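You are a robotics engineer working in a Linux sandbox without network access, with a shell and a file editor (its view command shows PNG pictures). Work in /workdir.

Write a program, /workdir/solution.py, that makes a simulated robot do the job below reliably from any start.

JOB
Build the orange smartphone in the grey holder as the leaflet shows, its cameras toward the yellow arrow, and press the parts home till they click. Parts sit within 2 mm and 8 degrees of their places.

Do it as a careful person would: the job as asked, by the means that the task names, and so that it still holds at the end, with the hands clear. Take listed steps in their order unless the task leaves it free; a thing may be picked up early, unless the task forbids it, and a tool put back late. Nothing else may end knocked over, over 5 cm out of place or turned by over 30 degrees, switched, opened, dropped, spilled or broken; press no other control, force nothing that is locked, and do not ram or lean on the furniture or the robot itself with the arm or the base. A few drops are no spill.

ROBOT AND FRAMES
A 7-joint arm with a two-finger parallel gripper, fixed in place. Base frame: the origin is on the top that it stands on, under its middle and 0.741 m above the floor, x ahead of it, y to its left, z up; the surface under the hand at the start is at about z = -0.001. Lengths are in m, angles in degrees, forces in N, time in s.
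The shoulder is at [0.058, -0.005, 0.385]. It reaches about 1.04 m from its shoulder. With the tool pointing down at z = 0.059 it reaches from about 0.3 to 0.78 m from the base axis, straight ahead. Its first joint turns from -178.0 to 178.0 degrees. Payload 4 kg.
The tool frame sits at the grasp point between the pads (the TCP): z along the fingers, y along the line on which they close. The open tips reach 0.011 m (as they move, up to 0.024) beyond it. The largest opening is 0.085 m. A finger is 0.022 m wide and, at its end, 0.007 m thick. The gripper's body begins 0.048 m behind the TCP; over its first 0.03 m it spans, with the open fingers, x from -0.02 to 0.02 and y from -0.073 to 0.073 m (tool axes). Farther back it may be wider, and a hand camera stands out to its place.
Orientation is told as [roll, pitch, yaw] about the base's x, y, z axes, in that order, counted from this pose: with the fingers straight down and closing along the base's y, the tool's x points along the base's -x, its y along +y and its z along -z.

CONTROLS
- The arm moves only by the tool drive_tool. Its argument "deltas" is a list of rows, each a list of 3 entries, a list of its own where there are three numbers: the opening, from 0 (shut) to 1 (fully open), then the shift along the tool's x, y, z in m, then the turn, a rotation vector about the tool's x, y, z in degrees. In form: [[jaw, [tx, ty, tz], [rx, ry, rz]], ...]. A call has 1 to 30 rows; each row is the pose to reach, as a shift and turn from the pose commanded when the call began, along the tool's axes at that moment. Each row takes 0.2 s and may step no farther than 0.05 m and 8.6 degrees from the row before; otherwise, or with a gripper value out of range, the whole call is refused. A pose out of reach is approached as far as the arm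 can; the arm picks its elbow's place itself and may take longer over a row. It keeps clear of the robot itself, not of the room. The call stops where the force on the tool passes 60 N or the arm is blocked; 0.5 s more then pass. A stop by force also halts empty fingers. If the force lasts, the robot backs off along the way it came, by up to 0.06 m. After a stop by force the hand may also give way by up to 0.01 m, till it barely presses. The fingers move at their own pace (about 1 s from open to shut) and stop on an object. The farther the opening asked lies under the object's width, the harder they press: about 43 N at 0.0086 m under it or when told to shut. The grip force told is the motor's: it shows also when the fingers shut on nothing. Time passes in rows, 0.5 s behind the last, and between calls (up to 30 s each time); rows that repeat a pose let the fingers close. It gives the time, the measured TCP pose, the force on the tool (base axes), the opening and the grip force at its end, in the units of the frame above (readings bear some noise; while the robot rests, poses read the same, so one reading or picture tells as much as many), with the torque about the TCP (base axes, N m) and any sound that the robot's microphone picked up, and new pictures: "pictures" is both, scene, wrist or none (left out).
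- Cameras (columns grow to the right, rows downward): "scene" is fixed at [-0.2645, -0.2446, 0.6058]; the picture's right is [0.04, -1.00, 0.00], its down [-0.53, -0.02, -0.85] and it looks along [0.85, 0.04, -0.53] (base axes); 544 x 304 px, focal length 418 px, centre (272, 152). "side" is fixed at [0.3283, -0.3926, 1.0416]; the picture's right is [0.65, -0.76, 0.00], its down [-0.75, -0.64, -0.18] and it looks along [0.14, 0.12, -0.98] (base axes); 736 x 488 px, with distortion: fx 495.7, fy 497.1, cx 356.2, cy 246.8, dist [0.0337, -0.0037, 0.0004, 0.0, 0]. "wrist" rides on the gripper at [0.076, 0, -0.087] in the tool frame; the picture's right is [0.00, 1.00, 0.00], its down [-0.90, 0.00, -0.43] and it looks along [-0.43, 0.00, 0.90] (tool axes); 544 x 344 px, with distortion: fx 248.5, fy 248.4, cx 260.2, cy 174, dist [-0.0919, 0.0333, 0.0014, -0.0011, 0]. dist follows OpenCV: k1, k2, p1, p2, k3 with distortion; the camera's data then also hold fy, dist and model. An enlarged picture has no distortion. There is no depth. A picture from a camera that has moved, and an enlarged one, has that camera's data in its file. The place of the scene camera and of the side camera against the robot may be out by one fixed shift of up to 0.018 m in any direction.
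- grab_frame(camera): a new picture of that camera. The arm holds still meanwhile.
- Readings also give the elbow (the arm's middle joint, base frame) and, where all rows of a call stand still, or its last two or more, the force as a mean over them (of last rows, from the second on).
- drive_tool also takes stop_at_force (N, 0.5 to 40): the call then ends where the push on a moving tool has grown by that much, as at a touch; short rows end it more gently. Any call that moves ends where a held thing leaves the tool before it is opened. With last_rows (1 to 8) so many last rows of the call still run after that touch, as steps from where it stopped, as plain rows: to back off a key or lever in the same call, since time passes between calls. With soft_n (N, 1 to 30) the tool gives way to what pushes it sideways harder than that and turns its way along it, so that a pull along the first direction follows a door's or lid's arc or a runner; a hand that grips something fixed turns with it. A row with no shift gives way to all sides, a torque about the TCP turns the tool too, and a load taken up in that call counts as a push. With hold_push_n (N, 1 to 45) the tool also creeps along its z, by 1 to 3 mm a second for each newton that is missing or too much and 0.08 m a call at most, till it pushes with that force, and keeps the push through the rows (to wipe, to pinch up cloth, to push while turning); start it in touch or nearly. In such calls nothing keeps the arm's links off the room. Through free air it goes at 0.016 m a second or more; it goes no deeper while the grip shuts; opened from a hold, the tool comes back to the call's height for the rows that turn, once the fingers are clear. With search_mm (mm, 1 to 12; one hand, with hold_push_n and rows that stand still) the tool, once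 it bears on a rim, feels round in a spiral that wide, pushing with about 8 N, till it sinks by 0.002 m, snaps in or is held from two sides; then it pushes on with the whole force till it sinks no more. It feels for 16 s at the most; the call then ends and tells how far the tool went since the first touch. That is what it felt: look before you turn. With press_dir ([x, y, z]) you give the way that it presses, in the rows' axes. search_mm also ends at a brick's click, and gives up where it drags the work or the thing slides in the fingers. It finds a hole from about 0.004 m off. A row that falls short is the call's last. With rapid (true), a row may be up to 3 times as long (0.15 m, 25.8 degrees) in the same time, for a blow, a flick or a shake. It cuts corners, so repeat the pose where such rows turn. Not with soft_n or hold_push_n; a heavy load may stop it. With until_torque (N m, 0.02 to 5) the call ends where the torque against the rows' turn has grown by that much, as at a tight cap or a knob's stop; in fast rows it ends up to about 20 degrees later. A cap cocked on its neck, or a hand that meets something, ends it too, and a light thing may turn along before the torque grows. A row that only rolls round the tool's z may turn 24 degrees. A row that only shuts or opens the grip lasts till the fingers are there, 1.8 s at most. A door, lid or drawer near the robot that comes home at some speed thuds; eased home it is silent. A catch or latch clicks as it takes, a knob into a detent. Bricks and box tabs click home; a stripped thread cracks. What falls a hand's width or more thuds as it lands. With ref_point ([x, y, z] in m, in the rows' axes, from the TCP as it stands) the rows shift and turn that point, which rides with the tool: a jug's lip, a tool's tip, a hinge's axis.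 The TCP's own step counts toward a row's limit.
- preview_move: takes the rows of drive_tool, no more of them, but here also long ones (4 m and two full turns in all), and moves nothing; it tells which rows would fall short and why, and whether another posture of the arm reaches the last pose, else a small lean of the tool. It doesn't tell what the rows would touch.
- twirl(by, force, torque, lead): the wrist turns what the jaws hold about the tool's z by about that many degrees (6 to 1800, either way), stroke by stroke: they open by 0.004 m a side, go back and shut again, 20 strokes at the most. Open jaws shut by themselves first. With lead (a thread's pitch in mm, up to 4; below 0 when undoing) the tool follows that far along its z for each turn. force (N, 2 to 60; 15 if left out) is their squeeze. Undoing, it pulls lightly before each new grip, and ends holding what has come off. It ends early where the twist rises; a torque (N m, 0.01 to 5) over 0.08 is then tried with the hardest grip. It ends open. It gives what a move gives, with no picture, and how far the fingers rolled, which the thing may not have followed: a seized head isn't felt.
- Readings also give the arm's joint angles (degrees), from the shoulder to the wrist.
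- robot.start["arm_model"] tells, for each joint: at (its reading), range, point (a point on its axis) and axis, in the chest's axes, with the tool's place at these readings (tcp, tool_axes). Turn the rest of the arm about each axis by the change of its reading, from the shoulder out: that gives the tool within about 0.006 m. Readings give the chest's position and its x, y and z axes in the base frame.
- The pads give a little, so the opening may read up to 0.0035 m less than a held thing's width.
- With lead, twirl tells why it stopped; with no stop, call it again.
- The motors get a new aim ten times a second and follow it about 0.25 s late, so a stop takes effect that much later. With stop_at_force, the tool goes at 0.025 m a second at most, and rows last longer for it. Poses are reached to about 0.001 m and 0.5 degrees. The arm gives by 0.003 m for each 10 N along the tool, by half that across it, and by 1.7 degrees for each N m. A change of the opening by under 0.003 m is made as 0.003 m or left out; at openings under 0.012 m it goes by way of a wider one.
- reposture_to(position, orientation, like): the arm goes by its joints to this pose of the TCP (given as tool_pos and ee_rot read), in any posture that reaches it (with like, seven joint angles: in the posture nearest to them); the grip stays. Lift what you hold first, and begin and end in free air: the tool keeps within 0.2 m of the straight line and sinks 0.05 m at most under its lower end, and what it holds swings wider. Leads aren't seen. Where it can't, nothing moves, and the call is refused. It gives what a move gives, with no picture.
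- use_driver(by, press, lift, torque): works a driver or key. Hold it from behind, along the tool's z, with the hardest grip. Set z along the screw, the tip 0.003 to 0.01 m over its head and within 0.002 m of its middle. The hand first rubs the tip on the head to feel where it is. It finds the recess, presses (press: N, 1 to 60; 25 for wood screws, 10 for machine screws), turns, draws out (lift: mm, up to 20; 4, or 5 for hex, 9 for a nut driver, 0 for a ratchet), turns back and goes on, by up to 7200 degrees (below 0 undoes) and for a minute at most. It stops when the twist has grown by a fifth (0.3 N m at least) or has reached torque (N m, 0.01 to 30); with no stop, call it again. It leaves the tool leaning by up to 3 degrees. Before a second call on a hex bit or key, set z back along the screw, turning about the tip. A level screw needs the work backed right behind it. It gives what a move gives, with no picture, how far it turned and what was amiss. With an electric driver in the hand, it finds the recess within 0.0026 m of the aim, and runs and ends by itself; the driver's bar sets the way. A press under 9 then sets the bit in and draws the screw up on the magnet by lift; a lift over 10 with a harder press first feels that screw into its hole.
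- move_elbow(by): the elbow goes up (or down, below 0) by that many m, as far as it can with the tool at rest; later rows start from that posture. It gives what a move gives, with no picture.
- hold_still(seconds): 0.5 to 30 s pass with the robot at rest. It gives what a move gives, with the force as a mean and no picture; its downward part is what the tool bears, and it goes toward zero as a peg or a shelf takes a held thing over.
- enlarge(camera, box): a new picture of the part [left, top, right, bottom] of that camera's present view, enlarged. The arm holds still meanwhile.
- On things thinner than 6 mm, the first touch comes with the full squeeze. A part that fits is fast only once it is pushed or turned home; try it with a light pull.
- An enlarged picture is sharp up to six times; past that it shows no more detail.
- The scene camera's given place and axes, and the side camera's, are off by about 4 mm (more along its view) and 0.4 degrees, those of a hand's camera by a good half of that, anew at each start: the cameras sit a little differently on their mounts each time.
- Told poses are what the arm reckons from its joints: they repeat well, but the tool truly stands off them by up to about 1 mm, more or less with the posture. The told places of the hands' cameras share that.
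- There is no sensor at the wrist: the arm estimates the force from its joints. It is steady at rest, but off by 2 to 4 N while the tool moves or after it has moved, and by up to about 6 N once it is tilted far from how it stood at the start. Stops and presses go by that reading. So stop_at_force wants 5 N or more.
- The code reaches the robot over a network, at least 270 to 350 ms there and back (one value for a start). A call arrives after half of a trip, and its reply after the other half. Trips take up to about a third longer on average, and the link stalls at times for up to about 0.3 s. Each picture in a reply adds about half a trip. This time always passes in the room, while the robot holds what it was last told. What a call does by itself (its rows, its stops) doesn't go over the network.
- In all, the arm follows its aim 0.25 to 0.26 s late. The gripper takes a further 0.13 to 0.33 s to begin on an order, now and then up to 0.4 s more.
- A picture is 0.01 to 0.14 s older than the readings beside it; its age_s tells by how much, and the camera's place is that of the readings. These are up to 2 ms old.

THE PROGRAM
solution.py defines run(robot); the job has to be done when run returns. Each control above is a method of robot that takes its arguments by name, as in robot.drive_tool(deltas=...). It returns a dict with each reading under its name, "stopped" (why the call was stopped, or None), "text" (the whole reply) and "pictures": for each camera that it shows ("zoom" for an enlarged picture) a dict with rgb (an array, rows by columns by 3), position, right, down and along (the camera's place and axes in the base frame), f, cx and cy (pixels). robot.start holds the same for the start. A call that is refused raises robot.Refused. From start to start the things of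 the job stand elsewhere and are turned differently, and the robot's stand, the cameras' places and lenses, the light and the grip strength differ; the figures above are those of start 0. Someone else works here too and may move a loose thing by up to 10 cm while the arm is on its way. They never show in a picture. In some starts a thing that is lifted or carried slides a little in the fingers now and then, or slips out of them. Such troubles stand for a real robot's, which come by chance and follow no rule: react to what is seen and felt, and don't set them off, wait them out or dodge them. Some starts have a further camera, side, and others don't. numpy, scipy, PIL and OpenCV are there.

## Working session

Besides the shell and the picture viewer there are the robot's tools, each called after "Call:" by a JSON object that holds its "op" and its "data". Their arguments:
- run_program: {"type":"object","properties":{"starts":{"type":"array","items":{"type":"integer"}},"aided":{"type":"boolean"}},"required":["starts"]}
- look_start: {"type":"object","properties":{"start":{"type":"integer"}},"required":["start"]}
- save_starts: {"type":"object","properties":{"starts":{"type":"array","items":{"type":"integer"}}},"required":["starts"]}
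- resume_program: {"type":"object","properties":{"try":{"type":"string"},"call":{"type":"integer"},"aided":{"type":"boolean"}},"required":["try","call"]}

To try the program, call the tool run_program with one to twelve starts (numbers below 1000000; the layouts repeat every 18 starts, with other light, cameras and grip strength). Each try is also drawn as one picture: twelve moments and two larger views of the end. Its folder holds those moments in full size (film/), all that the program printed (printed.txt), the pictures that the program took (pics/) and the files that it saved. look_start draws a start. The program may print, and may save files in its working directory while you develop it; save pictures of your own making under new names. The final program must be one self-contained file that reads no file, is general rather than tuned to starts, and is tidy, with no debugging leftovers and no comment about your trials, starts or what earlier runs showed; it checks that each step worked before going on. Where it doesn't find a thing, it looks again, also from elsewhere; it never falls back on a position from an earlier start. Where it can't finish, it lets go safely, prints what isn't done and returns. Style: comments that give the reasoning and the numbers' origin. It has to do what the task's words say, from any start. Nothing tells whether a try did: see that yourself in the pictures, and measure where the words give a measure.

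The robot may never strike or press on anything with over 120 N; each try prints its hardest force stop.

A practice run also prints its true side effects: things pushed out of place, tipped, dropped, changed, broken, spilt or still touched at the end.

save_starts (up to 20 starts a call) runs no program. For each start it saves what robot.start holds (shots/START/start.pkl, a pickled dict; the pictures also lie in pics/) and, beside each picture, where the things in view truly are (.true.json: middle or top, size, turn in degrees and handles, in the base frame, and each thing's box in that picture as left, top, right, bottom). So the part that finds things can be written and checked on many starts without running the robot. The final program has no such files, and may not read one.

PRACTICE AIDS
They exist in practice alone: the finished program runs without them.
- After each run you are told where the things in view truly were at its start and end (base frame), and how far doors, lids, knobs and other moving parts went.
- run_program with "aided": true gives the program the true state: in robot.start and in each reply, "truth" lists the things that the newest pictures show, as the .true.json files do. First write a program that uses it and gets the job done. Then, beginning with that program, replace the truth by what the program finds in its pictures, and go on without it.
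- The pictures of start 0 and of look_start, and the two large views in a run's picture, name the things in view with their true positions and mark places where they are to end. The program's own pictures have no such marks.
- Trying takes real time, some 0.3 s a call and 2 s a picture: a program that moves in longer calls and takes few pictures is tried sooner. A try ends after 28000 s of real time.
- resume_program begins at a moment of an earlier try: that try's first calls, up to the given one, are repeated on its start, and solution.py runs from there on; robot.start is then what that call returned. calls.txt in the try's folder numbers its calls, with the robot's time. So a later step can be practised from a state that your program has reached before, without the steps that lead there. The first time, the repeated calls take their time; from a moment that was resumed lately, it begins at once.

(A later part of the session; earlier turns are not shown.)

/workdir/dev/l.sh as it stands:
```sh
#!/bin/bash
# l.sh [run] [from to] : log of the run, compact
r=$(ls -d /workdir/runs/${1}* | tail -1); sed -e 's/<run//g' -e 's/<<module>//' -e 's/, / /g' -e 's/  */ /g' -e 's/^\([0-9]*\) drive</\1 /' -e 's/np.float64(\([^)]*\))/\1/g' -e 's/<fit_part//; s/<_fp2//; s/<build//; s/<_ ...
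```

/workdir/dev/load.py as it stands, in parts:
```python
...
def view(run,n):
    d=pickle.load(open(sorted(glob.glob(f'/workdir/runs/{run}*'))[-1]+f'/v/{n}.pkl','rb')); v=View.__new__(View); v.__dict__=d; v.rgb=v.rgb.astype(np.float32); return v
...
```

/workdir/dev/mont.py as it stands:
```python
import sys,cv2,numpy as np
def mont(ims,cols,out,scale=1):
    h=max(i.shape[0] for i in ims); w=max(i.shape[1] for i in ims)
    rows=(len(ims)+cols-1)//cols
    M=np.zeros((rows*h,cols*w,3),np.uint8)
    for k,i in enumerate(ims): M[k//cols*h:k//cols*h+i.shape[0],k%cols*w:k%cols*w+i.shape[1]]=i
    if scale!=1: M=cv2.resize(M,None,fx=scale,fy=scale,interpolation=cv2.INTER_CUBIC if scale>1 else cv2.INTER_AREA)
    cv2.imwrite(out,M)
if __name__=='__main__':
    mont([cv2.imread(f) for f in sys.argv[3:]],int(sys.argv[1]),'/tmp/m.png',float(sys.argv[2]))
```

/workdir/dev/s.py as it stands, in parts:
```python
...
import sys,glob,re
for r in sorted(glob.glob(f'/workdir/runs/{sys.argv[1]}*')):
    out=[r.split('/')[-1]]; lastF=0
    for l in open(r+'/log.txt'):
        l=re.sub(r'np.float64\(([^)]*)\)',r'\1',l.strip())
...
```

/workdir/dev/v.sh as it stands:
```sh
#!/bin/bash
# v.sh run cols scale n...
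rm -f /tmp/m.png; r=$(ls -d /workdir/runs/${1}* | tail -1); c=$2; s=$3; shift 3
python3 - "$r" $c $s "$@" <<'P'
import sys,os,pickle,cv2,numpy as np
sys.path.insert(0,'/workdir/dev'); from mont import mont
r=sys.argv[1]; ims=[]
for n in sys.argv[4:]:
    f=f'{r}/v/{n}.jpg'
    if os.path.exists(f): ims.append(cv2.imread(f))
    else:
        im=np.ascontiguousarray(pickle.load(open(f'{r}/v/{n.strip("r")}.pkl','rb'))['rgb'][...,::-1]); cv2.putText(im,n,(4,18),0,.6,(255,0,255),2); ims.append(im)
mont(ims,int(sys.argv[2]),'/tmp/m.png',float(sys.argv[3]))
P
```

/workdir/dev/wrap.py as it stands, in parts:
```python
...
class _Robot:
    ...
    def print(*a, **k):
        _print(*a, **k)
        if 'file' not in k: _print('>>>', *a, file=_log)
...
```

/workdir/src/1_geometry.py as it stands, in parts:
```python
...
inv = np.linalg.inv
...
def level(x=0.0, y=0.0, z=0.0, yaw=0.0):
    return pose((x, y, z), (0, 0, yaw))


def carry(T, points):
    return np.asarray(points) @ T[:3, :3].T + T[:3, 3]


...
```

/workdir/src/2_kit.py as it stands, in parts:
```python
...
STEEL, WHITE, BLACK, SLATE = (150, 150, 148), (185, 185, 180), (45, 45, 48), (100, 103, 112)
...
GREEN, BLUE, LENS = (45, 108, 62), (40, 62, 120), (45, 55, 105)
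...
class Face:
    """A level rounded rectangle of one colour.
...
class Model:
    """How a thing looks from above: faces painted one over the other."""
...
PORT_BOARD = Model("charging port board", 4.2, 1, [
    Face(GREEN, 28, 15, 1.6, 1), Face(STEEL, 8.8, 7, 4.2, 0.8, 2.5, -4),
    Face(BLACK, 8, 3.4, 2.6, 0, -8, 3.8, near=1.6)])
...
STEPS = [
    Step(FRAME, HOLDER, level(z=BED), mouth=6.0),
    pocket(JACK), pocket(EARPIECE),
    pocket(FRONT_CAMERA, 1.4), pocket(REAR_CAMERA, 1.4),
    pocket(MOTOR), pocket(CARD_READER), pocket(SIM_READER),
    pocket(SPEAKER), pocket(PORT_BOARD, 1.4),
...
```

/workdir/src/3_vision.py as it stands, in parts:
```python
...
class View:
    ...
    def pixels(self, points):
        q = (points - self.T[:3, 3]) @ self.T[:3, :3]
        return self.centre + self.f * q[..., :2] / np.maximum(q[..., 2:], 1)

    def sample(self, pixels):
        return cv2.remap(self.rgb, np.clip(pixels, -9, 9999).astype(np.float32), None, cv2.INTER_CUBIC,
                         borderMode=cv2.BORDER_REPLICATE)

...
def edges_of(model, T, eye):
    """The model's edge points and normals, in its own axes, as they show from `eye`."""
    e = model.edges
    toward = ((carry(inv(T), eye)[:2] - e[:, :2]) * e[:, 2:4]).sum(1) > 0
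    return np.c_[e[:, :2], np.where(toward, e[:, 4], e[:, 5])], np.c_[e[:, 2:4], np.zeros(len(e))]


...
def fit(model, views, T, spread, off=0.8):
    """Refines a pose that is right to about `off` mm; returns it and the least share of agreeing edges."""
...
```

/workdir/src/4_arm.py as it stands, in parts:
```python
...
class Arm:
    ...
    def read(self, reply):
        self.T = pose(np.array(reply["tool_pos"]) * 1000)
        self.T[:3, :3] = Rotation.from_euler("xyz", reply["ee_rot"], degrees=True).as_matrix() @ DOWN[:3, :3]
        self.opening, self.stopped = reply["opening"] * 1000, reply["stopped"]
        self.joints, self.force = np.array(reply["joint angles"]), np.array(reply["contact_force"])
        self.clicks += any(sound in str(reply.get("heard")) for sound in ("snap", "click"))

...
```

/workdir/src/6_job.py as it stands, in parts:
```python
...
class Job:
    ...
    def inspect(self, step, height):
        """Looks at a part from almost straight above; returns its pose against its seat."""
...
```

Call:
{"op": "run_program", "data": {"starts": [7,3,13,5]}}

```text
start 7: the program ran to its end; ended at 921 s after 477 calls; force stops 0; side effects: none; picture: runs/024_start7/film.png
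truly, at the start (base frame, m): small phone frame middle [0.394, -0.125, 0.005], turned -54.0 degrees; phone earpiece middle [0.522, 0.006, 0.005], turned -54.0 degrees; headphone jack middle [0.468, 0.078, 0.005], turned -54.0 degrees; sim reader middle [0.395, -0.033, 0.004], turned -54.0 degrees; memory card reader middle [0.368, 0.004, 0.004], turned -54.0 degrees; vibration motor middle [0.351, -0.066, 0.005], turned -54.0 degrees; phone loudspeaker middle [0.596, -0.332, 0.005], turned -55.0 degrees; rear camera middle [0.549, -0.032, 0.005], turned -54.0 degrees; front camera middle [0.494, 0.043, 0.005], turned -54.0 degrees; small main board middle [0.49, -0.053, 0.004], turned -54.0 degrees; large shield middle [0.448, 0.004, 0.004], turned -54.0 degrees; small shield middle [0.419, 0.044, 0.004], turned -54.0 degrees; charging port board middle [0.288, -0.065, 0.005], turned -54.0 degrees; small phone battery middle [0.539, -0.38, 0.005], turned -55.0 degrees; wide board bracket middle [0.453, -0.272, -0.006], turned -25.0 degrees; narrow antenna bracket middle [0.732, -0.263, 0.002], turned -55.0 degrees
truly, at the end (base frame, m): small phone frame middle [0.591, -0.188, 0.018], turned -44.0 degrees; phone earpiece middle [0.627, -0.149, 0.02], turned -45.0 degrees; headphone jack middle [0.642, -0.168, 0.02], turned -45.0 degrees; sim reader middle [0.61, -0.198, 0.02], turned -44.0 degrees; memory card reader middle [0.595, -0.214, 0.02], turned -45.0 degrees; vibration motor middle [0.584, -0.225, 0.02], turned -56.0 degrees; phone loudspeaker middle [0.566, -0.234, 0.02], turned -44.0 degrees; rear camera middle [0.614, -0.139, 0.021], turned -44.0 degrees; front camera middle [0.637, -0.158, 0.02], turned -44.0 degrees; small main board middle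 [0.49, -0.053, 0.004], turned -54.0 degrees; large shield middle [0.448, 0.004, 0.004], turned -54.0 degrees; small shield middle [0.419, 0.044, 0.004], turned -54.0 degrees; charging port board middle [0.553, -0.211, 0.022], turned -38.0 degrees; small phone battery middle [0.539, -0.38, 0.005], turned -55.0 degrees; wide board bracket middle [0.453, -0.272, -0.006], turned -25.0 degrees; narrow antenna bracket middle [0.732, -0.263, 0.002], turned -55.0 degrees
the memory card reader does not sit in the fingers; trying again
the fingers missed the charging port board; trying again
the arm stopped: stopped in row 8: the held thing left the tool; the commanded pose is now the measured one; trying again
the fingers missed the charging port board; trying again
the fingers missed the charging port board; trying again
it('tries')
                                            ^^^^^^^^^^^^^^^^^^^^^^^^^
SystemExit: tries

calls 477 real 834 cpu 89

start 3: the program ran to its end; ended at 1033 s after 515 calls; force stops 0; side effects: ph battery is still touched; picture: runs/024_start3/film.png
truly, at the start (base frame, m): small phone frame middle [0.315, 0.206, 0.004], turned -117.0 degrees; phone earpiece middle [0.489, 0.153, 0.004], turned -117.0 degrees; headphone jack middle [0.529, 0.233, 0.005], turned -117.0 degrees; sim reader middle [0.397, 0.248, 0.004], turned -117.0 degrees; memory card reader middle [0.418, 0.289, 0.004], turned -117.0 degrees; phone loudspeaker middle [0.309, -0.073, 0.005], turned -123.0 degrees; rear camera middle [0.469, 0.111, 0.005], turned -117.0 degrees; front camera middle [0.51, 0.194, 0.005], turned -117.0 degrees; small main board middle [0.423, 0.154, 0.004], turned -117.0 degrees; large shield middle [0.454, 0.217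, 0.004], turned -117.0 degrees; small shield middle [0.477, 0.262, 0.004], turned -117.0 degrees; charging port board middle [0.32, 0.329, 0.005], turned -117.0 degrees; small phone battery middle [0.242, -0.038, 0.005], turned -123.0 degrees; wide board bracket middle [0.491, -0.055, -0.006], turned -138.0 degrees; narrow antenna bracket middle [0.422, -0.174, 0.002], turned -123.0 degrees; orange phone cover middle [0.222, -0.208, -0.005], turned 74.0 degrees
truly, at the end (base frame, m): small phone frame middle [0.391, 0.014, 0.017], turned -124.0 degrees; phone earpiece middle [0.436, -0.014, 0.02], turned -124.0 degrees; headphone jack middle [0.42, -0.032, 0.02], turned -126.0 degrees; sim reader middle [0.384, -0.007, 0.02], turned -124.0 degrees; memory card reader middle [0.366, 0.005, 0.02], turned -123.0 degrees; vibration motor middle [0.352, 0.014, 0.02], turned -87.0 degrees; phone loudspeaker middle [0.341, 0.029, 0.02], turned -124.0 degrees; small main board middle [0.417, -0.004, 0.019], turned -124.0 degrees; large shield middle [0.423, 0.005, 0.021], turned -125.0 degrees; small shield middle [0.411, -0.013, 0.021], turned -124.0 degrees; charging port board middle [0.355, 0.05, 0.02], turned -122.0 degrees; small phone battery middle [0.385, 0.025, 0.095], turned -123.0 degrees; wide board bracket middle [0.491, -0.055, -0.006], turned -138.0 degrees; narrow antenna bracket middle [0.422, -0.174, 0.002], turned -123.0 degrees; orange phone cover middle [0.222, -0.208, -0.005], turned 74.0 degrees; camera glass middle [0.356, -0.101, 0.004], turned -123.0 degrees
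line 54, in _answer
Refused: it found no way there; nothing moved

calls 515 real 920 cpu 68

start 13: the program ran to its end; ended at 1420 s after 716 calls; force stops 0; side effects: none; picture: runs/024_start13/film.png
truly, at the start (base frame, m): small phone frame middle [0.378, 0.108, 0.007], turned -112.0 degrees; phone earpiece middle [0.556, 0.069, 0.007], turned -112.0 degrees; headphone jack middle [0.59, 0.152, 0.007], turned -112.0 degrees; sim reader middle [0.457, 0.156, 0.007], turned -112.0 degrees; memory card reader middle [0.474, 0.199, 0.007], turned -112.0 degrees; vibration motor middle [0.406, 0.176, 0.007], turned -112.0 degrees; phone loudspeaker middle [0.289, -0.111, 0.007], turned -125.0 degrees; rear camera middle [0.539, 0.026, 0.008], turned -112.0 degrees; front camera middle [0.573, 0.111, 0.007], turned -112.0 degrees; small main board middle [0.49, 0.065, 0.006], turned -112.0 degrees; large shield middle [0.516, 0.13, 0.007], turned -112.0 degrees; small shield middle [0.535, 0.176, 0.007], turned -112.0 degrees; charging port board middle [0.373, 0.23, 0.007], turned -112.0 degrees; small phone battery middle [0.224, -0.074, 0.007], turned -125.0 degrees; wide board bracket middle [0.301, -0.327, -0.004], turned 101.0 degrees; narrow antenna bracket middle [0.4, -0.214, 0.004], turned -125.0 degrees
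truly, at the end (base frame, m): small phone frame middle [0.373, -0.039, 0.02], turned -126.0 degrees; phone earpiece middle [0.418, -0.068, 0.022], turned -126.0 degrees; headphone jack middle [0.401, -0.086, 0.023], turned -127.0 degrees; sim reader middle [0.366, -0.06, 0.022], turned -126.0 degrees; memory card reader middle [0.348, -0.047, 0.022], turned -126.0 degrees; vibration motor middle [0.335, -0.037, 0.022], turned -117.0 degrees; phone loudspeaker middle [0.324, -0.022, 0.023], turned -125.0 degrees; rear camera middle [0.425, -0.054, 0.023], turned -126.0 degrees; front camera middle [0.409, -0.08, 0.023], turned 144.0 degrees; small main board middle [0.399, -0.057, 0.022], turned -126.0 degrees; large shield middle [0.405, -0.049, 0.024], turned -126.0 degrees; small shield middle [0.392, -0.066, 0.024], turned 54.0 degrees; charging port board middle [0.339, -0.001, 0.023], turned -125.0 degrees; small phone battery middle [0.369, -0.028, 0.023], turned -126.0 degrees; wide board bracket middle [0.399, -0.057, 0.024], turned -125.0 degrees; narrow antenna bracket middle [0.333, -0.01, 0.024], turned -127.0 degrees
the fingers missed the orange cover; trying again
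the orange cover is not where it was; trying again
calls 716 real 1280 cpu 71

start 5: the program ran to its end; ended at 786 s after 377 calls; force stops 0; side effects: ph speaker is still touched; picture: runs/024_start5/film.png
truly, at the start (base frame, m): small phone frame middle [0.406, 0.135, 0.009], turned -123.0 degrees; phone earpiece middle [0.573, 0.062, 0.009], turned -123.0 degrees; headphone jack middle [0.622, 0.137, 0.01], turned -123.0 degrees; sim reader middle [0.493, 0.167, 0.009], turned -123.0 degrees; memory card reader middle [0.518, 0.206, 0.009], turned -123.0 degrees; vibration motor middle [0.447, 0.197, 0.009], turned -123.0 degrees; phone loudspeaker middle [0.268, -0.075, 0.01], turned -137.0 degrees; rear camera middle [0.548, 0.023, 0.01], turned -123.0 degrees; front camera middle [0.598, 0.1, 0.01], turned -123.0 degrees; small main board middle [0.508, 0.071, 0.009], turned -123.0 degrees; large shield middle [0.546, 0.13, 0.009], turned -123.0 degrees; small shield middle [0.573, 0.172, 0.009], turned -123.0 degrees; charging port board middle [0.425, 0.256, 0.01], turned -123.0 degrees; small phone battery middle [0.211, -0.025, 0.01], turned -137.0 degrees; wide board bracket middle [0.229, 0.088, -0.001], turned -169.0 degrees; narrow antenna bracket middle [0.354, -0.2, 0.007], turned -137.0 degrees
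truly, at the end (base frame, m): small phone frame middle [0.367, -0.024, 0.022], turned -133.0 degrees; phone earpiece middle [0.407, -0.058, 0.025], turned -133.0 degrees; headphone jack middle [0.389, -0.074, 0.025], turned -133.0 degrees; sim reader middle [0.357, -0.043, 0.025], turned -133.0 degrees; memory card reader middle [0.341, -0.028, 0.025], turned -133.0 degrees; vibration motor middle [0.329, -0.017, 0.025], turned -123.0 degrees; phone loudspeaker middle [0.32, 0.001, 0.098], turned -132.0 degrees; rear camera middle [0.416, -0.045, 0.026], turned -133.0 degrees; front camera middle [0.397, -0.069, 0.025], turned 137.0 degrees; small main board middle [0.508, 0.071, 0.009], turned -123.0 degrees; large shield middle [0.546, 0.13, 0.009], turned -123.0 degrees; small shield middle [0.573, 0.172, 0.009], turned -123.0 degrees; charging port board middle [0.425, 0.256, 0.01], turned -123.0 degrees; small phone battery middle [0.211, -0.025, 0.01], turned -137.0 degrees; wide board bracket middle [0.229, 0.088, -0.001], turned -169.0 degrees; narrow antenna bracket middle [0.354, -0.2, 0.007], turned -137.0 degrees
the memory card reader does not sit in the fingers; trying again
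line 54, in _answer
Refused: it found no way there; nothing moved

calls 377 real 705 cpu 61
```

```bash
cd /workdir; python3 dev/s.py 024_start13; python3 dev/s.py 024_start[357] -q
```

```text
024_start13 SURVEY@44[] z0.8 z-4.8
56 frame: (y-90) [-.3 .2 0] z-0.0 [-.4 .2 0]
100 headphone: (y-90 d3) [.2 -.1 2] z-0.2 [.3 -.1 0]
131 earpiece: (y-90) [.1 -.1 -0] z-0.2 [.1 -.2 -0]
163 front cam: (y-90 s6) [.5 -.2 -1] snap@1/touch z-1.2 [.2 .2 -1]
191 rear came: (y180) [-.1 .1 -1] z-0.1 snap@14 [-.3 .2 -0]
223 vibration: (y-90) [.1 -.2 0] z-0.1 [.1 -.4 0]
254 memory ca: (y-90) [-.1 .4 -0] z-0.3 [-.2 .3 -0]
304 sim reade: (y-90) [.2 -.0 0] z-0.3 [.2 -.1 0]
347 loudspeak: (y-90) [-.1 -.3 -0] z-0.4 [-.2 -.5 -0]
376 charging : (y0) [-.3 -.4 0] z-0.2 snap@21 [-.2 -.2 0]
406 main boar: (y90) [-.1 .0 -0] z0.0 snap@37 [.2 .2 -0]
439 large shi: (y90) [.2 .2 -0] z0.4 snap@14 [-.1 .0 -0]
467 small shi: (y0 s6 d1) [.1 .2 -1] z0.0 snap@5 [-.0 .0 -0]
499 battery: (y-90 s-8 L-12) [-.3 -.2 -0] z0.0 snap@15 [-.1 .0 -0]
533 wide brac: (y180) [.4 .2 1] z0.1 snap@27 [-.0 .1 1]
560 narrow br: (y0 s8 d2) [-.4 -.1 -1] z0.1 snap@21 [-.2 .2 -1]
594 orange co: (y90) !fingers missed orange cover
605 orange co: (y-90) !orange cover is not where it was
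608 orange co: SURVEY@611[] (y-90) [-.3 -.5 -0] z-0.2 snap@15 [.1 -.0 -0]
656 fingerpri: (y180) [.5 -.3 0] z0.5 snap@13 [.4 -.0 0]
682 camera gl: (y180) [-.4 -.3 -0] z0.6 snap@13 [-.2 -.0 -0] !calls 716 real 1280 cpu 71
024_start3 SURVEY@42[] z1.1 z3.2
503 battery: (y90 s8 L12) !line 54, in _answer !calls 515 real 920 cpu 68
024_start5 SURVEY@45[] z0.3 z-1.7
268 memory ca: (y90) !memory card reader does not sit in fingers
366 loudspeak: (y90 L8) !line 54, in _answer !calls 377 real 705 cpu 61
024_start7 SURVEY@43[] z-1.4 z-4.7
252 memory ca: (y90) !memory card reader does not sit in fingers
381 charging : (y0 d1) !fingers missed charging port board
391 charging : (y0 s3 L4 d1) !arm stopped: stopped in row 8: held thing left tool; t
408 charging : SURVEY@454[] (y180) !fingers missed charging port board
469 charging : (y180 s3) !fingers missed charging port board
477 charging : !it('tries') !calls 477 real 834 cpu 89
```

View /workdir/runs/024_start13/film.png

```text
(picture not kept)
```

```bash
cd /workdir
dev/l.sh 024_start3 510 516 | grep -v "^ #" | cut -c1-150; dev/l.sh 024_start5 373 377 | grep -v "^ #" | cut -c1-150 | head -5;  dev/l.sh 024_start7 381 409 | grep -v "settle<" | cut -c1-150;
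```

```text
510 grip<pick 1 t 1024.2 [252.2 -44.2 27.1] [-0.1 11.9 -32.9] F [1.2 0.8 -0.8] o 41.6 0.0 
511 grip<pick 1 t 1025.4 [252.2 -44.2 27.2] [-0.1 11.9 -32.9] F [1.2 0.8 -0.6] o 40.0 16.7 
512 pick 9 t 1028.0 [251.9 -43.7 66.8] [-0.1 11.9 -32.9] F [0.8 1.3 -0.4] o 40.0 16.9 
513 follow<travel<travel 11 t 1031.0 [395.2 18.2 67.2] [-0.2 11.9 -33.5] F [0.9 -0.1 -0.8] o 40.0 15.9 [21 51 34 119 127 -41 20] 
514 follow<reposture<travel 5 t 1032.8 [394.7 18.1 117.2] [-0.2 11.9 -33.5] F [1.0 -0.8 -0.4] o 40.0 16.1 [25 45 39 119 134 -46 14] 
515 reposture_to reposture<travel<travel<place REFUSED it found no way there; nothing moved
>>> line 54 in _answer
Refused: it found no way there; nothing moved

 File "solution.py" line 1350 in run
 try: _run(_Robot(robot))
 ~~~~^^^^^^^^^^^^^^^
 File "solution.py" line 1342 in _run
 _run0(robot)
 ~~~~~^^^^^^^
 File "solution.py" line 1246 in run
 job.build()
 ~~~~~~~~~^^
 File "solution.py" line 1233 in build
 if self.fit_part(step):
 ~~~~~~~~~~~~~^^^^^^
 File "solution.py" line 1321 in _fp2
 return _fp(s step)
 File "solution.py" line 1207 in fit_part
 self.place(step)
 ~~~~~~~~~~^^^^^^
 File "solution.py" line 1140 in place
 self.travel(arm.within_reach(raised(aim() 7) @ inv(hold.T) @ level(0 75 * hidden -20 * hidden)))
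 ~~~~~~~~~~~^^^^^^^^^^^^^^^^^^^^^^^^^^^^^^^^^^^^^^^^^^^^^^^^^^^^^^^^^^^^^^^^^^^^^^^^^^^^^^^^^^^^^^^^
 File "solution.py" line 906 in travel
 self.arm.travel(goal self.bench.table + CARRY)
 ~~~~~~~~~~~~~~~^^^^^^^^^^^^^^^^^^^^^^^^^^^^^^^^
 File "solution.py" line 624 in travel
 self.reposture(self.within_reach(raised(B 50)))
 ~~~~~~~~~~~~~~^^^^^^^^^^^^^^^^^^^^^^^^^^^^^^^^^^
 File "solution.py" line 632 in reposture
 self.read(self.robot.reposture_to(position=(T[:3 3] / 1000).tolist() orientation=angles.tolist(),
 ~~~~~~~~~~~~~~~~~~~~~~~^^^^^^^^^^^^^^^^^^^^^^^^^^^^^^^^^^^^^^^^^^^^^^^^^^^^^^^^^^^^^^^^^^
 like=[self.heading(T) - 180 45 0 95 0 40 self.twist(T)]))
 ^^^^^^^^^^^^^^^^^^^^^^^^^^^^^^^^^^^^^^^^^^^^^^^^^^^^^^^^^^^^^^
 File "solution.py" line 1263 in call
 try: r = getattr(s._r n)(**k)
 ~~~~~~~~~~~~~~~~^^^^^
 ~~~~~~~~~~~~^^
Refused: it found no way there; nothing moved

>>> calls 515 real 920 cpu 68
373 grip<pick 1 t 777.9 [270.5 -77.8 33.7] [-0.2 7.9 -47.3] F [0.4 -1.3 0.3] o 18.9 16.3 
374 pick 9 t 780.6 [270.2 -78.2 71.4] [-0.2 7.9 -47.3] F [-0.8 -0.2 -0.9] o 18.9 16.2 
375 follow<travel<travel 9 t 783.3 [322.6 -1.6 73.0] [0.2 8.0 -42.7] F [-0.3 -1.7 0.1] o 18.9 16.1 [8 44 19 136 114 -20 29] 
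376 follow<reposture<travel 5 t 785.2 [323.3 -1.6 122.5] [0.2 8.0 -42.7] F [-0.4 -1.4 -1.2] o 18.9 16.8 [17 36 32 136 129 -30 16] 
377 reposture_to reposture<travel<travel<place REFUSED it found no way there; nothing moved
381 look<inspect {box: [181 66 337 165]}
 # spot loudspeaker 381 [(0.87 [566.64 -234.2 18.62 -44.91 0.05]) (0.55 [568.25 -232.58 18.62 -44.8 0.03])] 0.1s
 # fit locate frame [381] [591.35 -188.06 16.21 -44.51 0.05] d [ 0.07 0.43 -0. ] [ 0.05 0.01 -0.1 ] share 0.73
 # RES inspect 381 loudspeaker [-0.28 -0.22 0.0 -0.4 0.05]
 # RES ====== charging port board call 381 real 697
 # RES plan charging port board 0 [290.15 -66.02 8.59 -53.57 0.0] (w 15.0 yaw 0 shift -2.75 lean 4 foot -1.2 turn 0 doubts 1)
382 follow<travel<travel 16 t 741.2 [289.8 -64.9 68.0] [-0.1 4.0 -53.8] F [-0.6 -1.8 1.4] o 45.3 0.0 [-17 44 2 143 53 -5 93] 
383 look<examine<pick {box: [190 145 327 231]}
 # spot charging port board 383 [(0.69 [287.72 -63.83 3.63 -54.45 10.94]) (0.22 [287.62 -63.66 4.63 126.58 10.13])] 0.2s
 # spot charging port board 383 [(0.71 [288.57 -65.48 -0.21 -54.36 2.22]) (0.2 [285.18 -60.73 0.0 -54.17 3.58])] 0.2s
 # spot charging port board 383 [(0.73 [287.2 -63.99 4.44 -54.17 4.95]) (0.21 [288.19 -64.75 1.74 127.76 6.87])] 0.2s
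 # RES plan charging port board 0 [287.2 -63.99 4.44 -54.17 4.95] (w 15.0 yaw 0 shift 0.0 lean 0 foot -1.2 turn 0 doubts 1)
384 follow<pick 7 t 744.6 [289.2 -64.1 30.6] [-4.6 2.0 -54.5] F [1.8 -0.6 1.1] o 20.0 0.0 
385 touch<pick 22 {stop_at_force: 6.0} t 748.0 [289.5 -63.7 21.2] [-4.6 1.9 -54.5] F [0.8 -1.3 2.8] o 20.0 0.0 row 13 
387 grip<pick 1 t 751.5 [289.5 -63.8 27.1] [-4.6 2.0 -54.5] F [0.8 -0.5 0.5] o 16.1 0.0 
388 grip<pick 1 t 752.7 [288.9 -64.1 29.5] [-4.6 1.9 -54.5] F [-0.4 -1.7 6.7] o 11.5 3.7 
>>> the fingers missed the charging port board; trying again
389 grip<recover 1 t 754.9 [288.9 -63.8 30.4] [-4.6 2.0 -54.5] F [0.5 -0.8 -0.7] o 19.6 0.0 
390 follow<move<recover 4 t 756.5 [288.9 -63.8 64.3] [-4.5 1.9 -54.5] F [-0.2 0.5 0.8] o 19.6 0.2 
391 follow<move<recover 4 t 758.0 [288.7 -63.5 67.0] [-4.6 1.9 -54.5] F [1.5 0.1 1.3] o 19.6 0.1 
 # RES ====== charging port board call 391 real 709
 # RES plan charging port board 0 [287.2 -63.99 4.44 -54.17 4.95] (w 15.0 yaw 0 shift -2.75 lean 0 foot -1.2 turn 0 doubts 1)
392 follow<travel<travel 6 t 760.7 [288.4 -61.7 67.1] [-4.3 2.4 -54.0] F [1.0 -1.4 0.1] o 45.5 0.1 [-10 44 4 142 45 -1 94] 
393 look<examine<pick {box: [198 141 330 225]}
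 # spot charging port board 393 [(0.63 [289.14 -64.4 0.76 -54.88 2.22]) (0.2 [288.81 -63.37 2.39 125.05 9.94])] 0.2s
 # spot charging port board 393 [(0.62 [289.36 -64.7 0.67 -54.79 1.28]) (0.18 [286.21 -60.33 -0.03 -54.61 2.52])] 0.2s
 # spot charging port board 393 [(0.6 [289.49 -65.04 -2.19 -54.55 1.57]) (0.16 [286.0 -60.19 -2.5 -54.55 1.64])] 0.1s
 # spot charging port board 393 [(0.6 [289.47 -65.0 -2.12 -54.56 1.53]) (0.16 [285.97 -60.15 -2.4 -54.56 1.66])] 0.1s
 # spot charging port board 393 [(0.35 [293.3 -59.41 -8.17 -48.43 6.47]) (0.34 [286.59 -61.14 -4.29 -62.28 12.59])] 0.3s
 # spot charging port board 393 [(0.37 [289.1 -54.51 2.12 -50.99 5.66]) (0.0 [289.7 -55.58 2.04 -50.82 3.99])] 0.3s
 # fit examine charging port board [393] [289.19 -64.37 1.33 -54.71 0.04] d [0. 0.06 0.56] [-0.01 -0.04 0.17] share 0.74
 # RES plan charging port board 0 [289.19 -64.37 1.33 -54.71 0.0] (w 15.0 yaw 0 shift 2.75 lean 4 foot -1.2 turn 0 doubts 1)
394 follow<pick 7 t 764.8 [290.9 -67.9 28.9] [-0.3 4.0 -55.1] F [1.0 -0.9 1.0] o 19.6 0.0 
395 touch<pick 22 {stop_at_force: 6.0} t 768.0 [291.0 -67.9 20.6] [-0.3 4.0 -55.1] F [0.0 -0.9 1.4] o 19.6 0.1 row 12 
 # fit pick charging port board [393] [288.86 -63.78 3.09 -53.2 0.02] d [ 0.18 -0.01 -0. ] [-0. 0.02 1.5 ] share 0.86
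400 grip<pick 1 t 777.8 [291.6 -67.2 26.6] [0.1 3.7 -53.5] F [0.3 -1.9 1.1] o 16.3 0.1 
401 grip<pick 1 t 779.5 [291.6 -67.3 26.6] [0.1 3.7 -53.5] F [0.2 -2.0 1.3] o 14.7 20.8 
402 pick 9 t 782.1 [291.1 -68.0 67.1] [0.1 3.7 -53.5] F [-0.4 -2.7 0.6] o 14.7 20.1 
403 follow<travel<travel 16 t 786.1 [552.8 -218.1 65.7] [0.1 4.1 -44.7] F [-0.3 -0.4 0.7] o 14.7 20.4 [-43 63 -34 81 38 52 133] 
404 follow<move<travel 4 t 787.7 [552.7 -219.4 52.0] [0.2 3.5 -44.7] F [0.3 -0.8 0.8] o 14.7 21.1 [-43 64 -34 82 39 50 132] 
405 look<place {box: [154 131 361 262]}
 # spot charging port board 405 [(0.63 [549.46 -216.14 28.47 -47.72 0.9]) (0.26 [547.49 -217.96 28.47 -47.73 0.74])] 0.0s
 # RES hold 405 [-0.38 -0.05 0.09] [ 0.26 -0.27 -3.01] o 14.7
 # fit locate frame [405] [591.14 -188.06 16.21 -44.94 0.01] d [-0.15 -0.15 -0. ] [ 0.01 0. -0.43] share 0.45
406 jog<place 9 t 790.7 [551.9 -219.2 45.2] [-0.4 4.5 -42.5] F [-0.4 -1.4 1.5] o 14.7 20.4 
>>> the arm stopped: stopped in row 8: the held thing left the tool; the commanded pose is now the measured one; trying again
408 follow<move<recover 4 t 794.2 [552.7 -219.4 66.9] [0.0 4.2 -42.4] F [0.9 -0.9 1.1] o 12.4 0.0 
 # RES ====== charging port board call 408 real 735
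409 follow<travel<oversee 21 t 799.2 [548.1 -216.4 310.1] [0.1 0.3 -114.0] F [0.8 -1.3 0.5] o 0.0 31.3 [-38 37 -26 75 16 71 78] 
```

```bash
cd /workdir && dev/l.sh 024_start13 595 622 | cut -c1-150 | grep -v survey
```

```text
595 follow<travel<travel 15 t 1181.4 [201.7 -320.5 69.5] [0.1 0.1 -112.0] F [-0.9 0.1 1.0] o 85.3 0.1 [-84 48 -25 125 61 21 76] 
596 look<examine<pick {box: [89 46 432 263]}
 # spot orange cover 596 [(0.9 [202.99 -317.85 -5.39 158.11 1.04])] 0.2s
 # spot orange cover 596 [(0.9 [202.99 -317.85 -5.39 158.11 1.04])] 0.2s
 # spot orange cover 596 [(0.9 [202.99 -317.84 -5.37 158.11 1.05])] 0.2s
 # fit examine orange cover [596] [202.91 -317.93 -5.4 158.08 0.03] d [ 0.05 0.11 -0.01] [ 0.01 0.03 -0.03] share 1.00
 # RES plan orange cover 0 [202.91 -317.93 -5.4 158.08 0.0] (w 59.0 yaw 90 shift 0.0 lean 0 foot 0.3 turn 0 doubts 0)
597 follow<pick 8 t 1185.0 [202.8 -318.0 17.9] [0.0 0.2 -112.0] F [0.0 0.3 1.1] o 64.0 0.1 
598 touch<pick 22 {stop_at_force: 6.0} t 1187.9 [203.1 -318.6 12.1] [0.1 0.2 -112.0] F [-0.2 -0.4 1.7] o 64.0 0.2 row 9y 
 # fit pick orange cover [596] [202.85 -318.07 -5.53 158.08 0.03] d [ 0. 0.09 -0. ] [-0.01 0.02 0. ] share 0.98
599 jog<settle<pick 8 t 1190.3 [202.2 -317.5 13.8] [0.0 -0.3 -112.1] F [0.3 -0.6 0.2] o 64.0 0.1 
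600 jog<settle<pick 8 t 1192.7 [203.1 -317.4 14.0] [0.0 0.1 -111.8] F [-1.0 -0.9 0.8] o 64.0 0.0 
601 jog<settle<pick 8 t 1195.2 [203.2 -317.9 13.7] [0.0 0.1 -111.8] F [0.1 -0.1 1.6] o 64.0 0.1 
602 grip<pick 1 t 1196.8 [203.2 -318.3 13.5] [0.0 0.1 -111.8] F [0.1 -0.2 1.7] o 61.2 0.1 
603 grip<pick 1 t 1198.0 [203.5 -318.3 14.0] [0.1 0.1 -111.8] F [0.1 -0.1 2.7] o 56.5 0.9 
>>> the fingers missed the orange cover; trying again
604 grip<recover 1 t 1199.5 [203.6 -318.1 12.9] [0.1 0.1 -111.7] F [0.4 -0.6 2.1] o 64.5 0.1 
605 follow<move<recover 5 t 1201.3 [203.3 -318.5 69.8] [0.1 0.0 -111.8] F [-0.2 1.3 -0.1] o 64.5 0.1 
 # RES ====== orange cover call 605 real 1079
 # RES plan orange cover 0 [202.85 -318.07 -5.53 158.08 0.0] (w 59.0 yaw -90 shift 0.0 lean 0 foot 0.3 turn 0 doubts 0)
606 follow<travel<travel 28 t 1208.2 [202.8 -318.0 69.5] [0.1 -0.1 68.1] F [-1.7 0.2 0.1] o 85.3 0.1 [-62 44 5 126 -18 11 -28] 
607 look<examine<pick {box: [90 45 432 262]}
>>> the orange cover is not where it was; trying again
608 follow<move<recover 4 t 1211.1 [202.8 -317.9 81.6] [0.1 -0.1 68.1] F [-0.3 -0.1 0.5] o 85.3 0.0 
 # RES ====== orange cover call 608 real 1084
609 follow<travel<oversee 16 t 1215.2 [203.7 -318.0 310.0] [-0.1 0.2 24.2] F [-0.7 -0.9 0.1] o 0.0 32.6 [-44 12 26 113 -6 56 -83] 
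 # RES plan orange cover 1 [294.39 -310.55 -4.92 -18.51 0.0] (w 59.0 yaw 90 shift 44.0 lean 66 foot 0.3 turn tip110 doubts 0)
612 follow<travel<travel 20 t 1223.0 [312.6 -254.9 70.1] [0.3 65.9 71.5] F [-2.0 -2.4 4.2] o 85.3 0.0 [33 83 40 118 31 26 -154] 
613 look<examine<pick {box: [115 143 406 327]}
 # spot orange cover 613 [(0.9 [296.17 -311.54 -7.25 161.56 0.84])] 0.2s
 # spot orange cover 613 [(0.9 [296.17 -311.55 -7.24 161.56 0.84])] 0.2s
 # spot orange cover 613 [(0.52 [297.21 -308.29 -6.22 161.35 2.13]) (0.0 [297.64 -306.14 -5.29 -18.96 3.21])] 0.2s
 # fit examine orange cover [613] [296.32 -311.01 -7.04 161.52 0.1] d [ 0.03 -0.56 0.2 ] [-0.1 0. -0.04] share 0.92
 # RES plan orange cover 0 [296.32 -311.01 -7.04 161.52 0.0] (w 59.0 yaw -90 shift 0.0 lean 0 foot 0.3 turn 0 doubts 0)
614 follow<travel<travel 14 t 1228.1 [297.0 -310.6 69.3] [-0.1 0.1 71.8] F [-0.4 -0.4 1.3] o 85.3 0.1 [-68 48 -22 117 46 23 -98] 
615 look<examine<pick {box: [93 45 434 260]}
 # spot orange cover 615 [(0.95 [297.08 -310.85 -5.47 161.66 0.39])] 0.2s
 # spot orange cover 615 [(0.95 [297.08 -310.85 -5.46 161.66 0.39])] 0.2s
 # spot orange cover 615 [(0.95 [297.08 -310.85 -5.46 161.66 0.4])] 0.2s
 # fit examine orange cover [615] [297.1 -310.86 -5.44 161.66 0.03] d [-0.02 0.01 0.02] [-0.02 -0.02 0.01] share 1.00
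 # RES plan orange cover 0 [297.1 -310.86 -5.44 161.66 0.0] (w 59.0 yaw -90 shift 0.0 lean 0 foot 0.3 turn 0 doubts 0)
616 follow<pick 7 t 1231.4 [296.9 -310.6 18.0] [-0.1 0.0 71.8] F [0.0 0.1 1.0] o 64.5 0.0 
617 touch<pick 22 {stop_at_force: 6.0} t 1234.3 [296.7 -311.1 12.0] [-0.1 0.0 71.8] F [-0.5 -0.9 1.0] o 64.5 0.0 row 10 
 # fit pick orange cover [615] [297.1 -310.85 -5.5 161.66 0.04] d [0. 0.01 0. ] [-0.03 -0.02 0. ] share 1.00
618 jog<settle<pick 6 t 1236.3 [296.8 -310.9 13.5] [-0.1 0.0 71.8] F [-1.3 0.0 1.9] o 64.0 0.1 
619 grip<pick 1 t 1237.8 [296.8 -311.0 13.5] [-0.1 0.0 71.8] F [-1.3 0.0 1.9] o 61.2 0.0 
620 grip<pick 1 t 1239.5 [296.8 -311.0 13.6] [-0.1 0.0 71.8] F [-1.2 0.0 1.9] o 58.7 19.1 
621 pick 11 t 1242.6 [296.8 -310.8 69.7] [-0.1 0.1 71.8] F [-0.7 -1.2 0.4] o 58.7 19.1 
622 follow<travel<travel 15 t 1246.4 [330.0 -99.6 75.2] [-0.6 -0.2 144.3] F [-0.1 -1.5 0.8] o 58.7 18.7 [-31 43 -14 136 80 9 -95] 
```

```bash
cd /workdir && cat dev/load.py; dev/l.sh 024_start13 377 400 | grep -E "look|hold|spot" | cut -c1-120; dev/l.sh 024_start3 0 999 | grep -E "spot charging" | cut -c1-90;  dev/v.sh 024_start7 2 1 383r 383 405r 405
```

```text
import glob,sys,types,pickle,json,time
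sys.path.insert(0,'/workdir/dev')
from mont import mont
open('/tmp/S.py','w').write(''.join(open(f).read() for f in sorted(glob.glob('/workdir/src/*.py'))))
sys.path.insert(0,'/tmp')
from S import *
np.set_printoptions(precision=2,suppress=True,linewidth=200)
def show(T): return np.r_[T[:3,3],yaw_of(T),tilt_of(T)].round(1)
def truth(i):
    T={}
    for f in glob.glob(f'/workdir/shots/{i}/pics/*.true.json'):
        for t in json.load(open(f))['things']: T[t['name']]=t
    return T
def view(run,n):
    d=pickle.load(open(sorted(glob.glob(f'/workdir/runs/{run}*'))[-1]+f'/v/{n}.pkl','rb')); v=View.__new__(View); v.__dict__=d; v.rgb=v.rgb.astype(np.float32); return v
def overlay(v,items,scale=2):
    im=cv2.resize(np.ascontiguousarray(v.rgb[...,::-1].astype(np.uint8)),None,fx=scale,fy=scale,interpolation=cv2.INTER_CUBIC)
    for model,T in items:
        P=carry(T,edges_of(model,T,v.T[:3,3])[0])
        for p in v.pixels(P)[v.shows(P)]: cv2.circle(im,tuple(int(round(((x+.5)*scale-.5)*16)) for x in p),14,(0,255,255),-1,cv2.LINE_AA,4)
    return im
378 look<examine<pick {box: [196 135 327 218]}
 # spot charging port board 378 [(0.83 [373.8 232.21 7.39 -111.47 1.99]) (0.35 [375.12 235.39 4.82 -112.08 9.97])] 0.2s
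 # spot charging port board 378 [(0.82 [373.45 230.58 3.82 -111.6 4.53]) (0.25 [373.38 230.78 4.2 69.05 1.71])] 0.2s
387 look<place {box: [163 139 360 264]}
 # spot charging port board 387 [(0.7 [338.68 -0.88 31.08 -128.1 0.3]) (0.29 [335.92 -4.67 31.08 -127.14 0.6])] 0.0s
 # RES hold 387 [ 0.33 -0.45 0.24] [ 0.08 0.22 -2.5 ] o 14.7
390 look<place {box: [160 142 368 273]}
 # spot charging port board 390 [(0.74 [338.67 -0.42 24.68 -125.62 0.12]) (0.35 [341.66 -2.19 24.67 -124.29 0.1])] 0.0s
 # RES hold 390 [ 0.37 -0.37 0.24] [ 0.27 0.3 -2.02] o 14.7
392 look<place {box: [159 141 369 274]}
 # spot charging port board 392 [(0.74 [339.19 -1.52 24.28 -125.75 0.12]) (0.37 [337.58 -3.82 24.28 -125.14 0.53])] 0.0s
 # RES hold 392 [ 0.36 -0.36 0.24] [ 0.28 0.11 -2.15] o 14.7
394 look<place {box: [160 142 368 273]}
 # spot charging port board 394 [(0.74 [339.09 -1.04 24.38 -125.64 0.24]) (0.35 [337.22 -3.68 24.39 -125.18 0.28])] 0.0s
 # RES hold 394 [ 0.38 -0.35 0.24] [ 0.42 0.12 -2.04] o 14.7
398 look<inspect {box: [165 50 364 175]}
 # spot charging port board 398 [(0.85 [339.39 -0.58 22.34 -125.37 0.01]) (0.29 [342.0 -2.31 22.34 -124.73 0.01])] 0.1s
 # spot charging port board 365 [(0.79 [319.56 326.44 -1.43 -115.5 5.37]) (0.29 [321.53 33
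 # spot charging port board 365 [(0.73 [320.31 328.95 4.04 -115.8 2.4]) (0.21 [320.4 328.2
 # spot charging port board 370 [(0.85 [318.69 328.45 3.32 -116.71 0.73]) (0.23 [320.43 33
 # spot charging port board 370 [(0.85 [318.7 328.44 3.3 -116.71 0.74]) (0.19 [322.24 333.
 # spot charging port board 370 [(0.85 [318.69 328.45 3.32 -116.71 0.73]) (0.18 [321.12 33
 # spot charging port board 376 [(0.89 [319.35 328.0 2.2 -116.2 1.18]) (0.25 [317.15 323.6
 # spot charging port board 376 [(0.89 [319.26 327.79 2.58 -116.19 0.82]) (0.29 [321.45 33
 # spot charging port board 388 [(0.76 [353.97 50.62 28.48 -123.63 1.55]) (0.38 [355.63 53
 # spot charging port board 391 [(0.84 [353.93 50.49 21.09 -123.69 1.29]) (0.32 [351.63 47
 # spot charging port board 396 [(0.85 [354.07 50.77 21.39 -123.68 1.84]) (0.42 [352.58 48
 # spot charging port board 399 [(0.86 [354.42 50.18 21.91 -123.22 0.68]) (0.32 [356.5 48.
 # spot charging port board 401 [(0.82 [354.03 50.27 21.71 -123.49 1.26]) (0.31 [355.89 53
 # spot charging port board 405 [(0.8 [354.03 50.17 19.54 -122.7 0.02]) (0.26 [356.51 48.5
 # spot charging port board 412 [(0.86 [354.15 50.62 18.14 -121.59 0.03]) (0.42 [355.88 53
```

View /tmp/m.png

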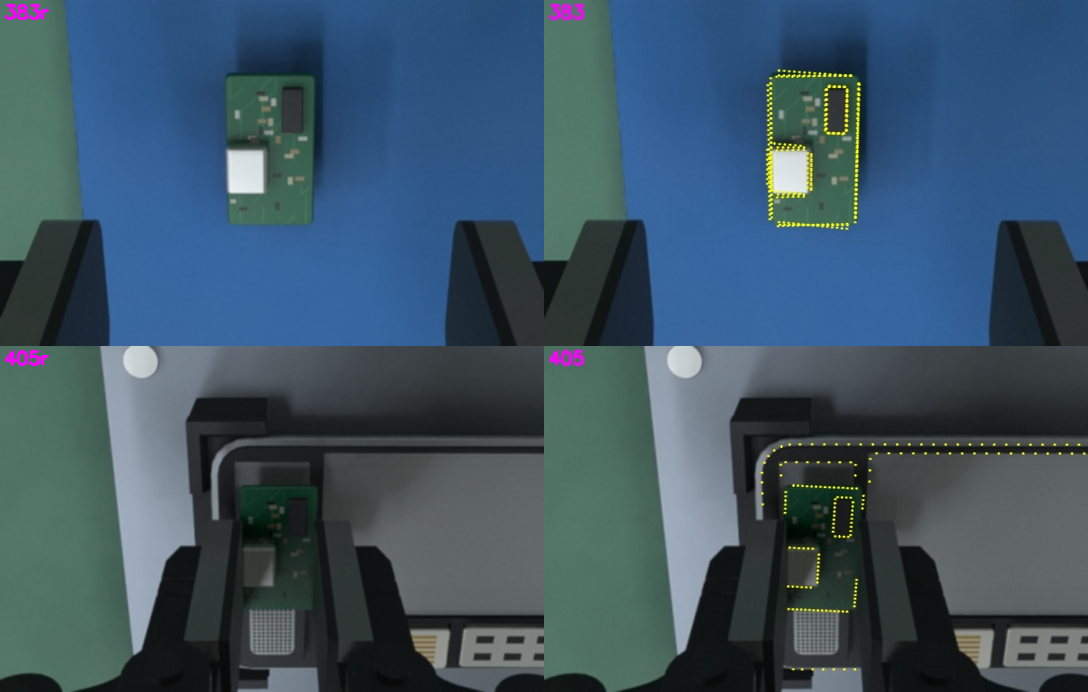

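```bash
cd /workdir && cat > dev/resid.py <<'E'
# resid.py run part : mean outward residual (mm) per face side, from 'fit pick' / inspect views
from load import *
import re
part=[s.part for s in STEPS if sys.argv[2] in s.part.name][0]
ims=[]
for r in sorted(glob.glob(f'/workdir/runs/{sys.argv[1]}*')):
    L=open(r+'/log.txt').read(); found=[]
    for m in re.finditer(rf"fit pick {part.name} \[(\d+)\] (\[[^\]]*\])",L): found.append((int(m[1]),eval(m[2])))
    for m in re.finditer(rf"look<inspect.*\n.*spot {part.name} (\d+) \[\([\d.]+, '(\[[^\]]*\])",L.replace('enlarge ','').replace('<_look2','')): found.append((int(m[1]),eval(m[2])))
    for n,p in found[:int(sys.argv[3]) if len(sys.argv)>3 else 9]:
        v=view(r.split('/')[-1],n); T=level(*p[:4])
        if '-o' in sys.argv: T=fit(Model('o',1,2,part.faces[:1]),[v],T,(2,2,.01,.01,.01,5))[0]
        eye=carry(inv(T),v.T[:3,3]); top=part.faces[0].z; k=14 if part.size.max()<32 else 7
        w,h=(part.size/2+2); xs=np.arange(-w,w,1/k); ys=np.arange(h,-h,-1/k)
        im=np.clip(v.sample(v.pixels(carry(T,np.dstack([*np.meshgrid(xs,ys),np.full((len(ys),len(xs)),top)])))),0,255)
        im=np.ascontiguousarray((255*(im/255)**.7)[...,::-1].astype(np.uint8))
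        P=edges_of(part,T,v.T[:3,3])[0]; ray=eye-P; P=P+ray*(top-P[:,2:])/ray[:,2:]
        for p in P: cv2.circle(im,(int((p[0]+w)*k*16),int((h-p[1])*k*16)),12,(0,255,255),-1,cv2.LINE_AA,4)
        cv2.putText(im,f'{n} {eye[0]/eye[2]:.2f} {eye[1]/eye[2]:.2f}',(2,14),0,.5,(255,0,255),1); ims.append(im)
mont(ims,2 if len(ims)<5 else 3,'/tmp/m.png',1)
E
cd dev && python3 resid.py "024_start[13]" charging 3 -o
```

```text
(no output)
```

View /tmp/m.png

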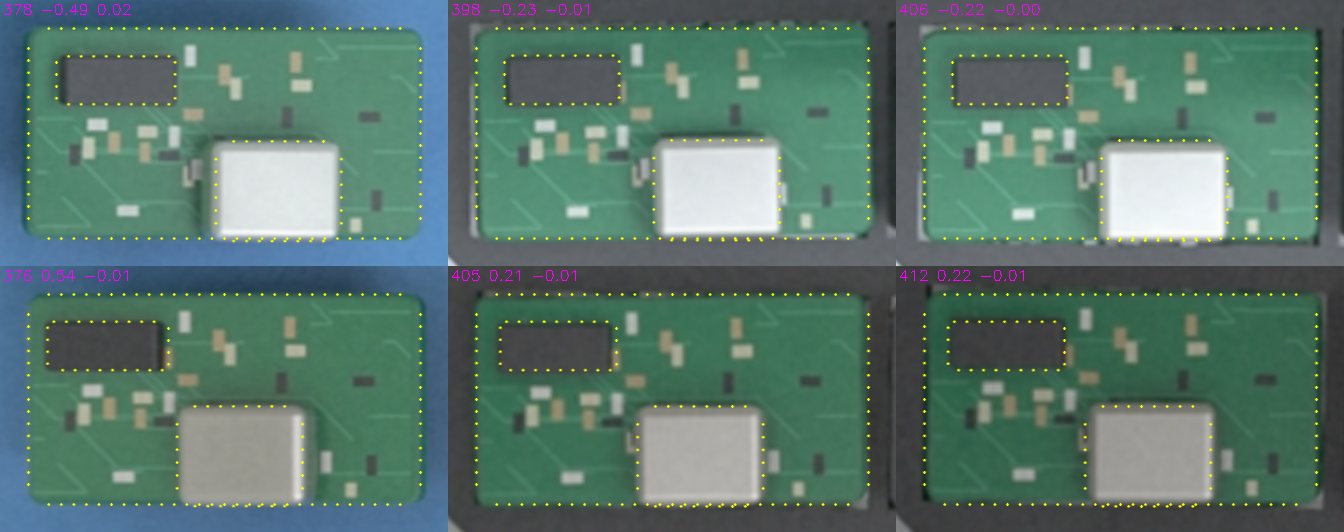

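```bash
cd /workdir/dev && cat > /tmp/pb.py <<'E'
from load import *
import re
D=[[WHITE,.8,1.5,-2.5,5.55],[WHITE,.8,1.5,5.07,5.3],[WHITE,1.5,.8,5.5,3.57],[WHITE,1.5,.8,-9.07,.57],[WHITE,1.5,.8,-6.8,-5.64],[WHITE,1.5,.8,-5.5,.07],[WHITE,.8,1.5,-9.7,-1.1],[WHITE,.8,1.0,9.57,-6.3]]
board=Face(GREEN,28,15,1.6,1)
V=[]
for r in sorted(glob.glob('/workdir/runs/024*')):
    L=open(r+'/log.txt').read()
    for m in re.finditer(r"fit pick charging port board \[(\d+)\] (\[[^\]]*\])",L): V.append((view(r.split('/')[-1],int(m[1])),level(*eval(m[2])[:4])))
    for m in re.finditer(r"look<inspect.*\n.*spot charging port board (\d+) \[\([\d.]+, '(\[[^\]]*\])",L.replace('<_look2','')): V.append((view(r.split('/')[-1],int(m[1])),level(*eval(m[2])[:4])))
M=Model('d',4,1,[board]+[Face(c,w,h,1.6,0,x,y) for c,w,h,x,y in D],rim=False)
acc=[];k=30;xs=np.arange(-16,16,1/k); ys=np.arange(9.5,-9.5,-1/k)
for v,T in V:
    T,s=fit(M,[v],T,(2,2,.01,.01,.01,5),.6); eye=carry(inv(T),v.T[:3,3]); print(v.n,round(s,2),eye/eye[2])
    if s>.8: acc.append((eye[0]/eye[2],v.sample(v.pixels(carry(T,np.dstack([*np.meshgrid(xs,ys),np.full((len(ys),len(xs)),1.6)]))))))
ims=[]
for sg in (-1,1):
    im=np.mean([a for e,a in acc if e*sg>0],0); im=np.ascontiguousarray((255*(np.clip(im,0,255)/255)**.7)[...,::-1].astype(np.uint8))
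    for p in np.vstack([M.edges,PORT_BOARD.edges[:]]): cv2.circle(im,(int((p[0]+16)*k*16),int((9.5-p[1])*k*16)),20,(0,255,255),-1,cv2.LINE_AA,4)
    ims.append(im)
mont(ims,2,'/tmp/m.png',.7)
E
PYTHONPATH=. python3 /tmp/pb.py
```

```text
Traceback (most recent call last):
  File "/tmp/pb.py", line 1, in <module>
    from load import *
  File "/workdir/dev/load.py", line 3, in <module>
    from mont import mont
  File "/workdir/dev/mont.py", line 1, in <module>
    import sys,cv2,numpy as np
ModuleNotFoundError: No module named 'cv2'
```

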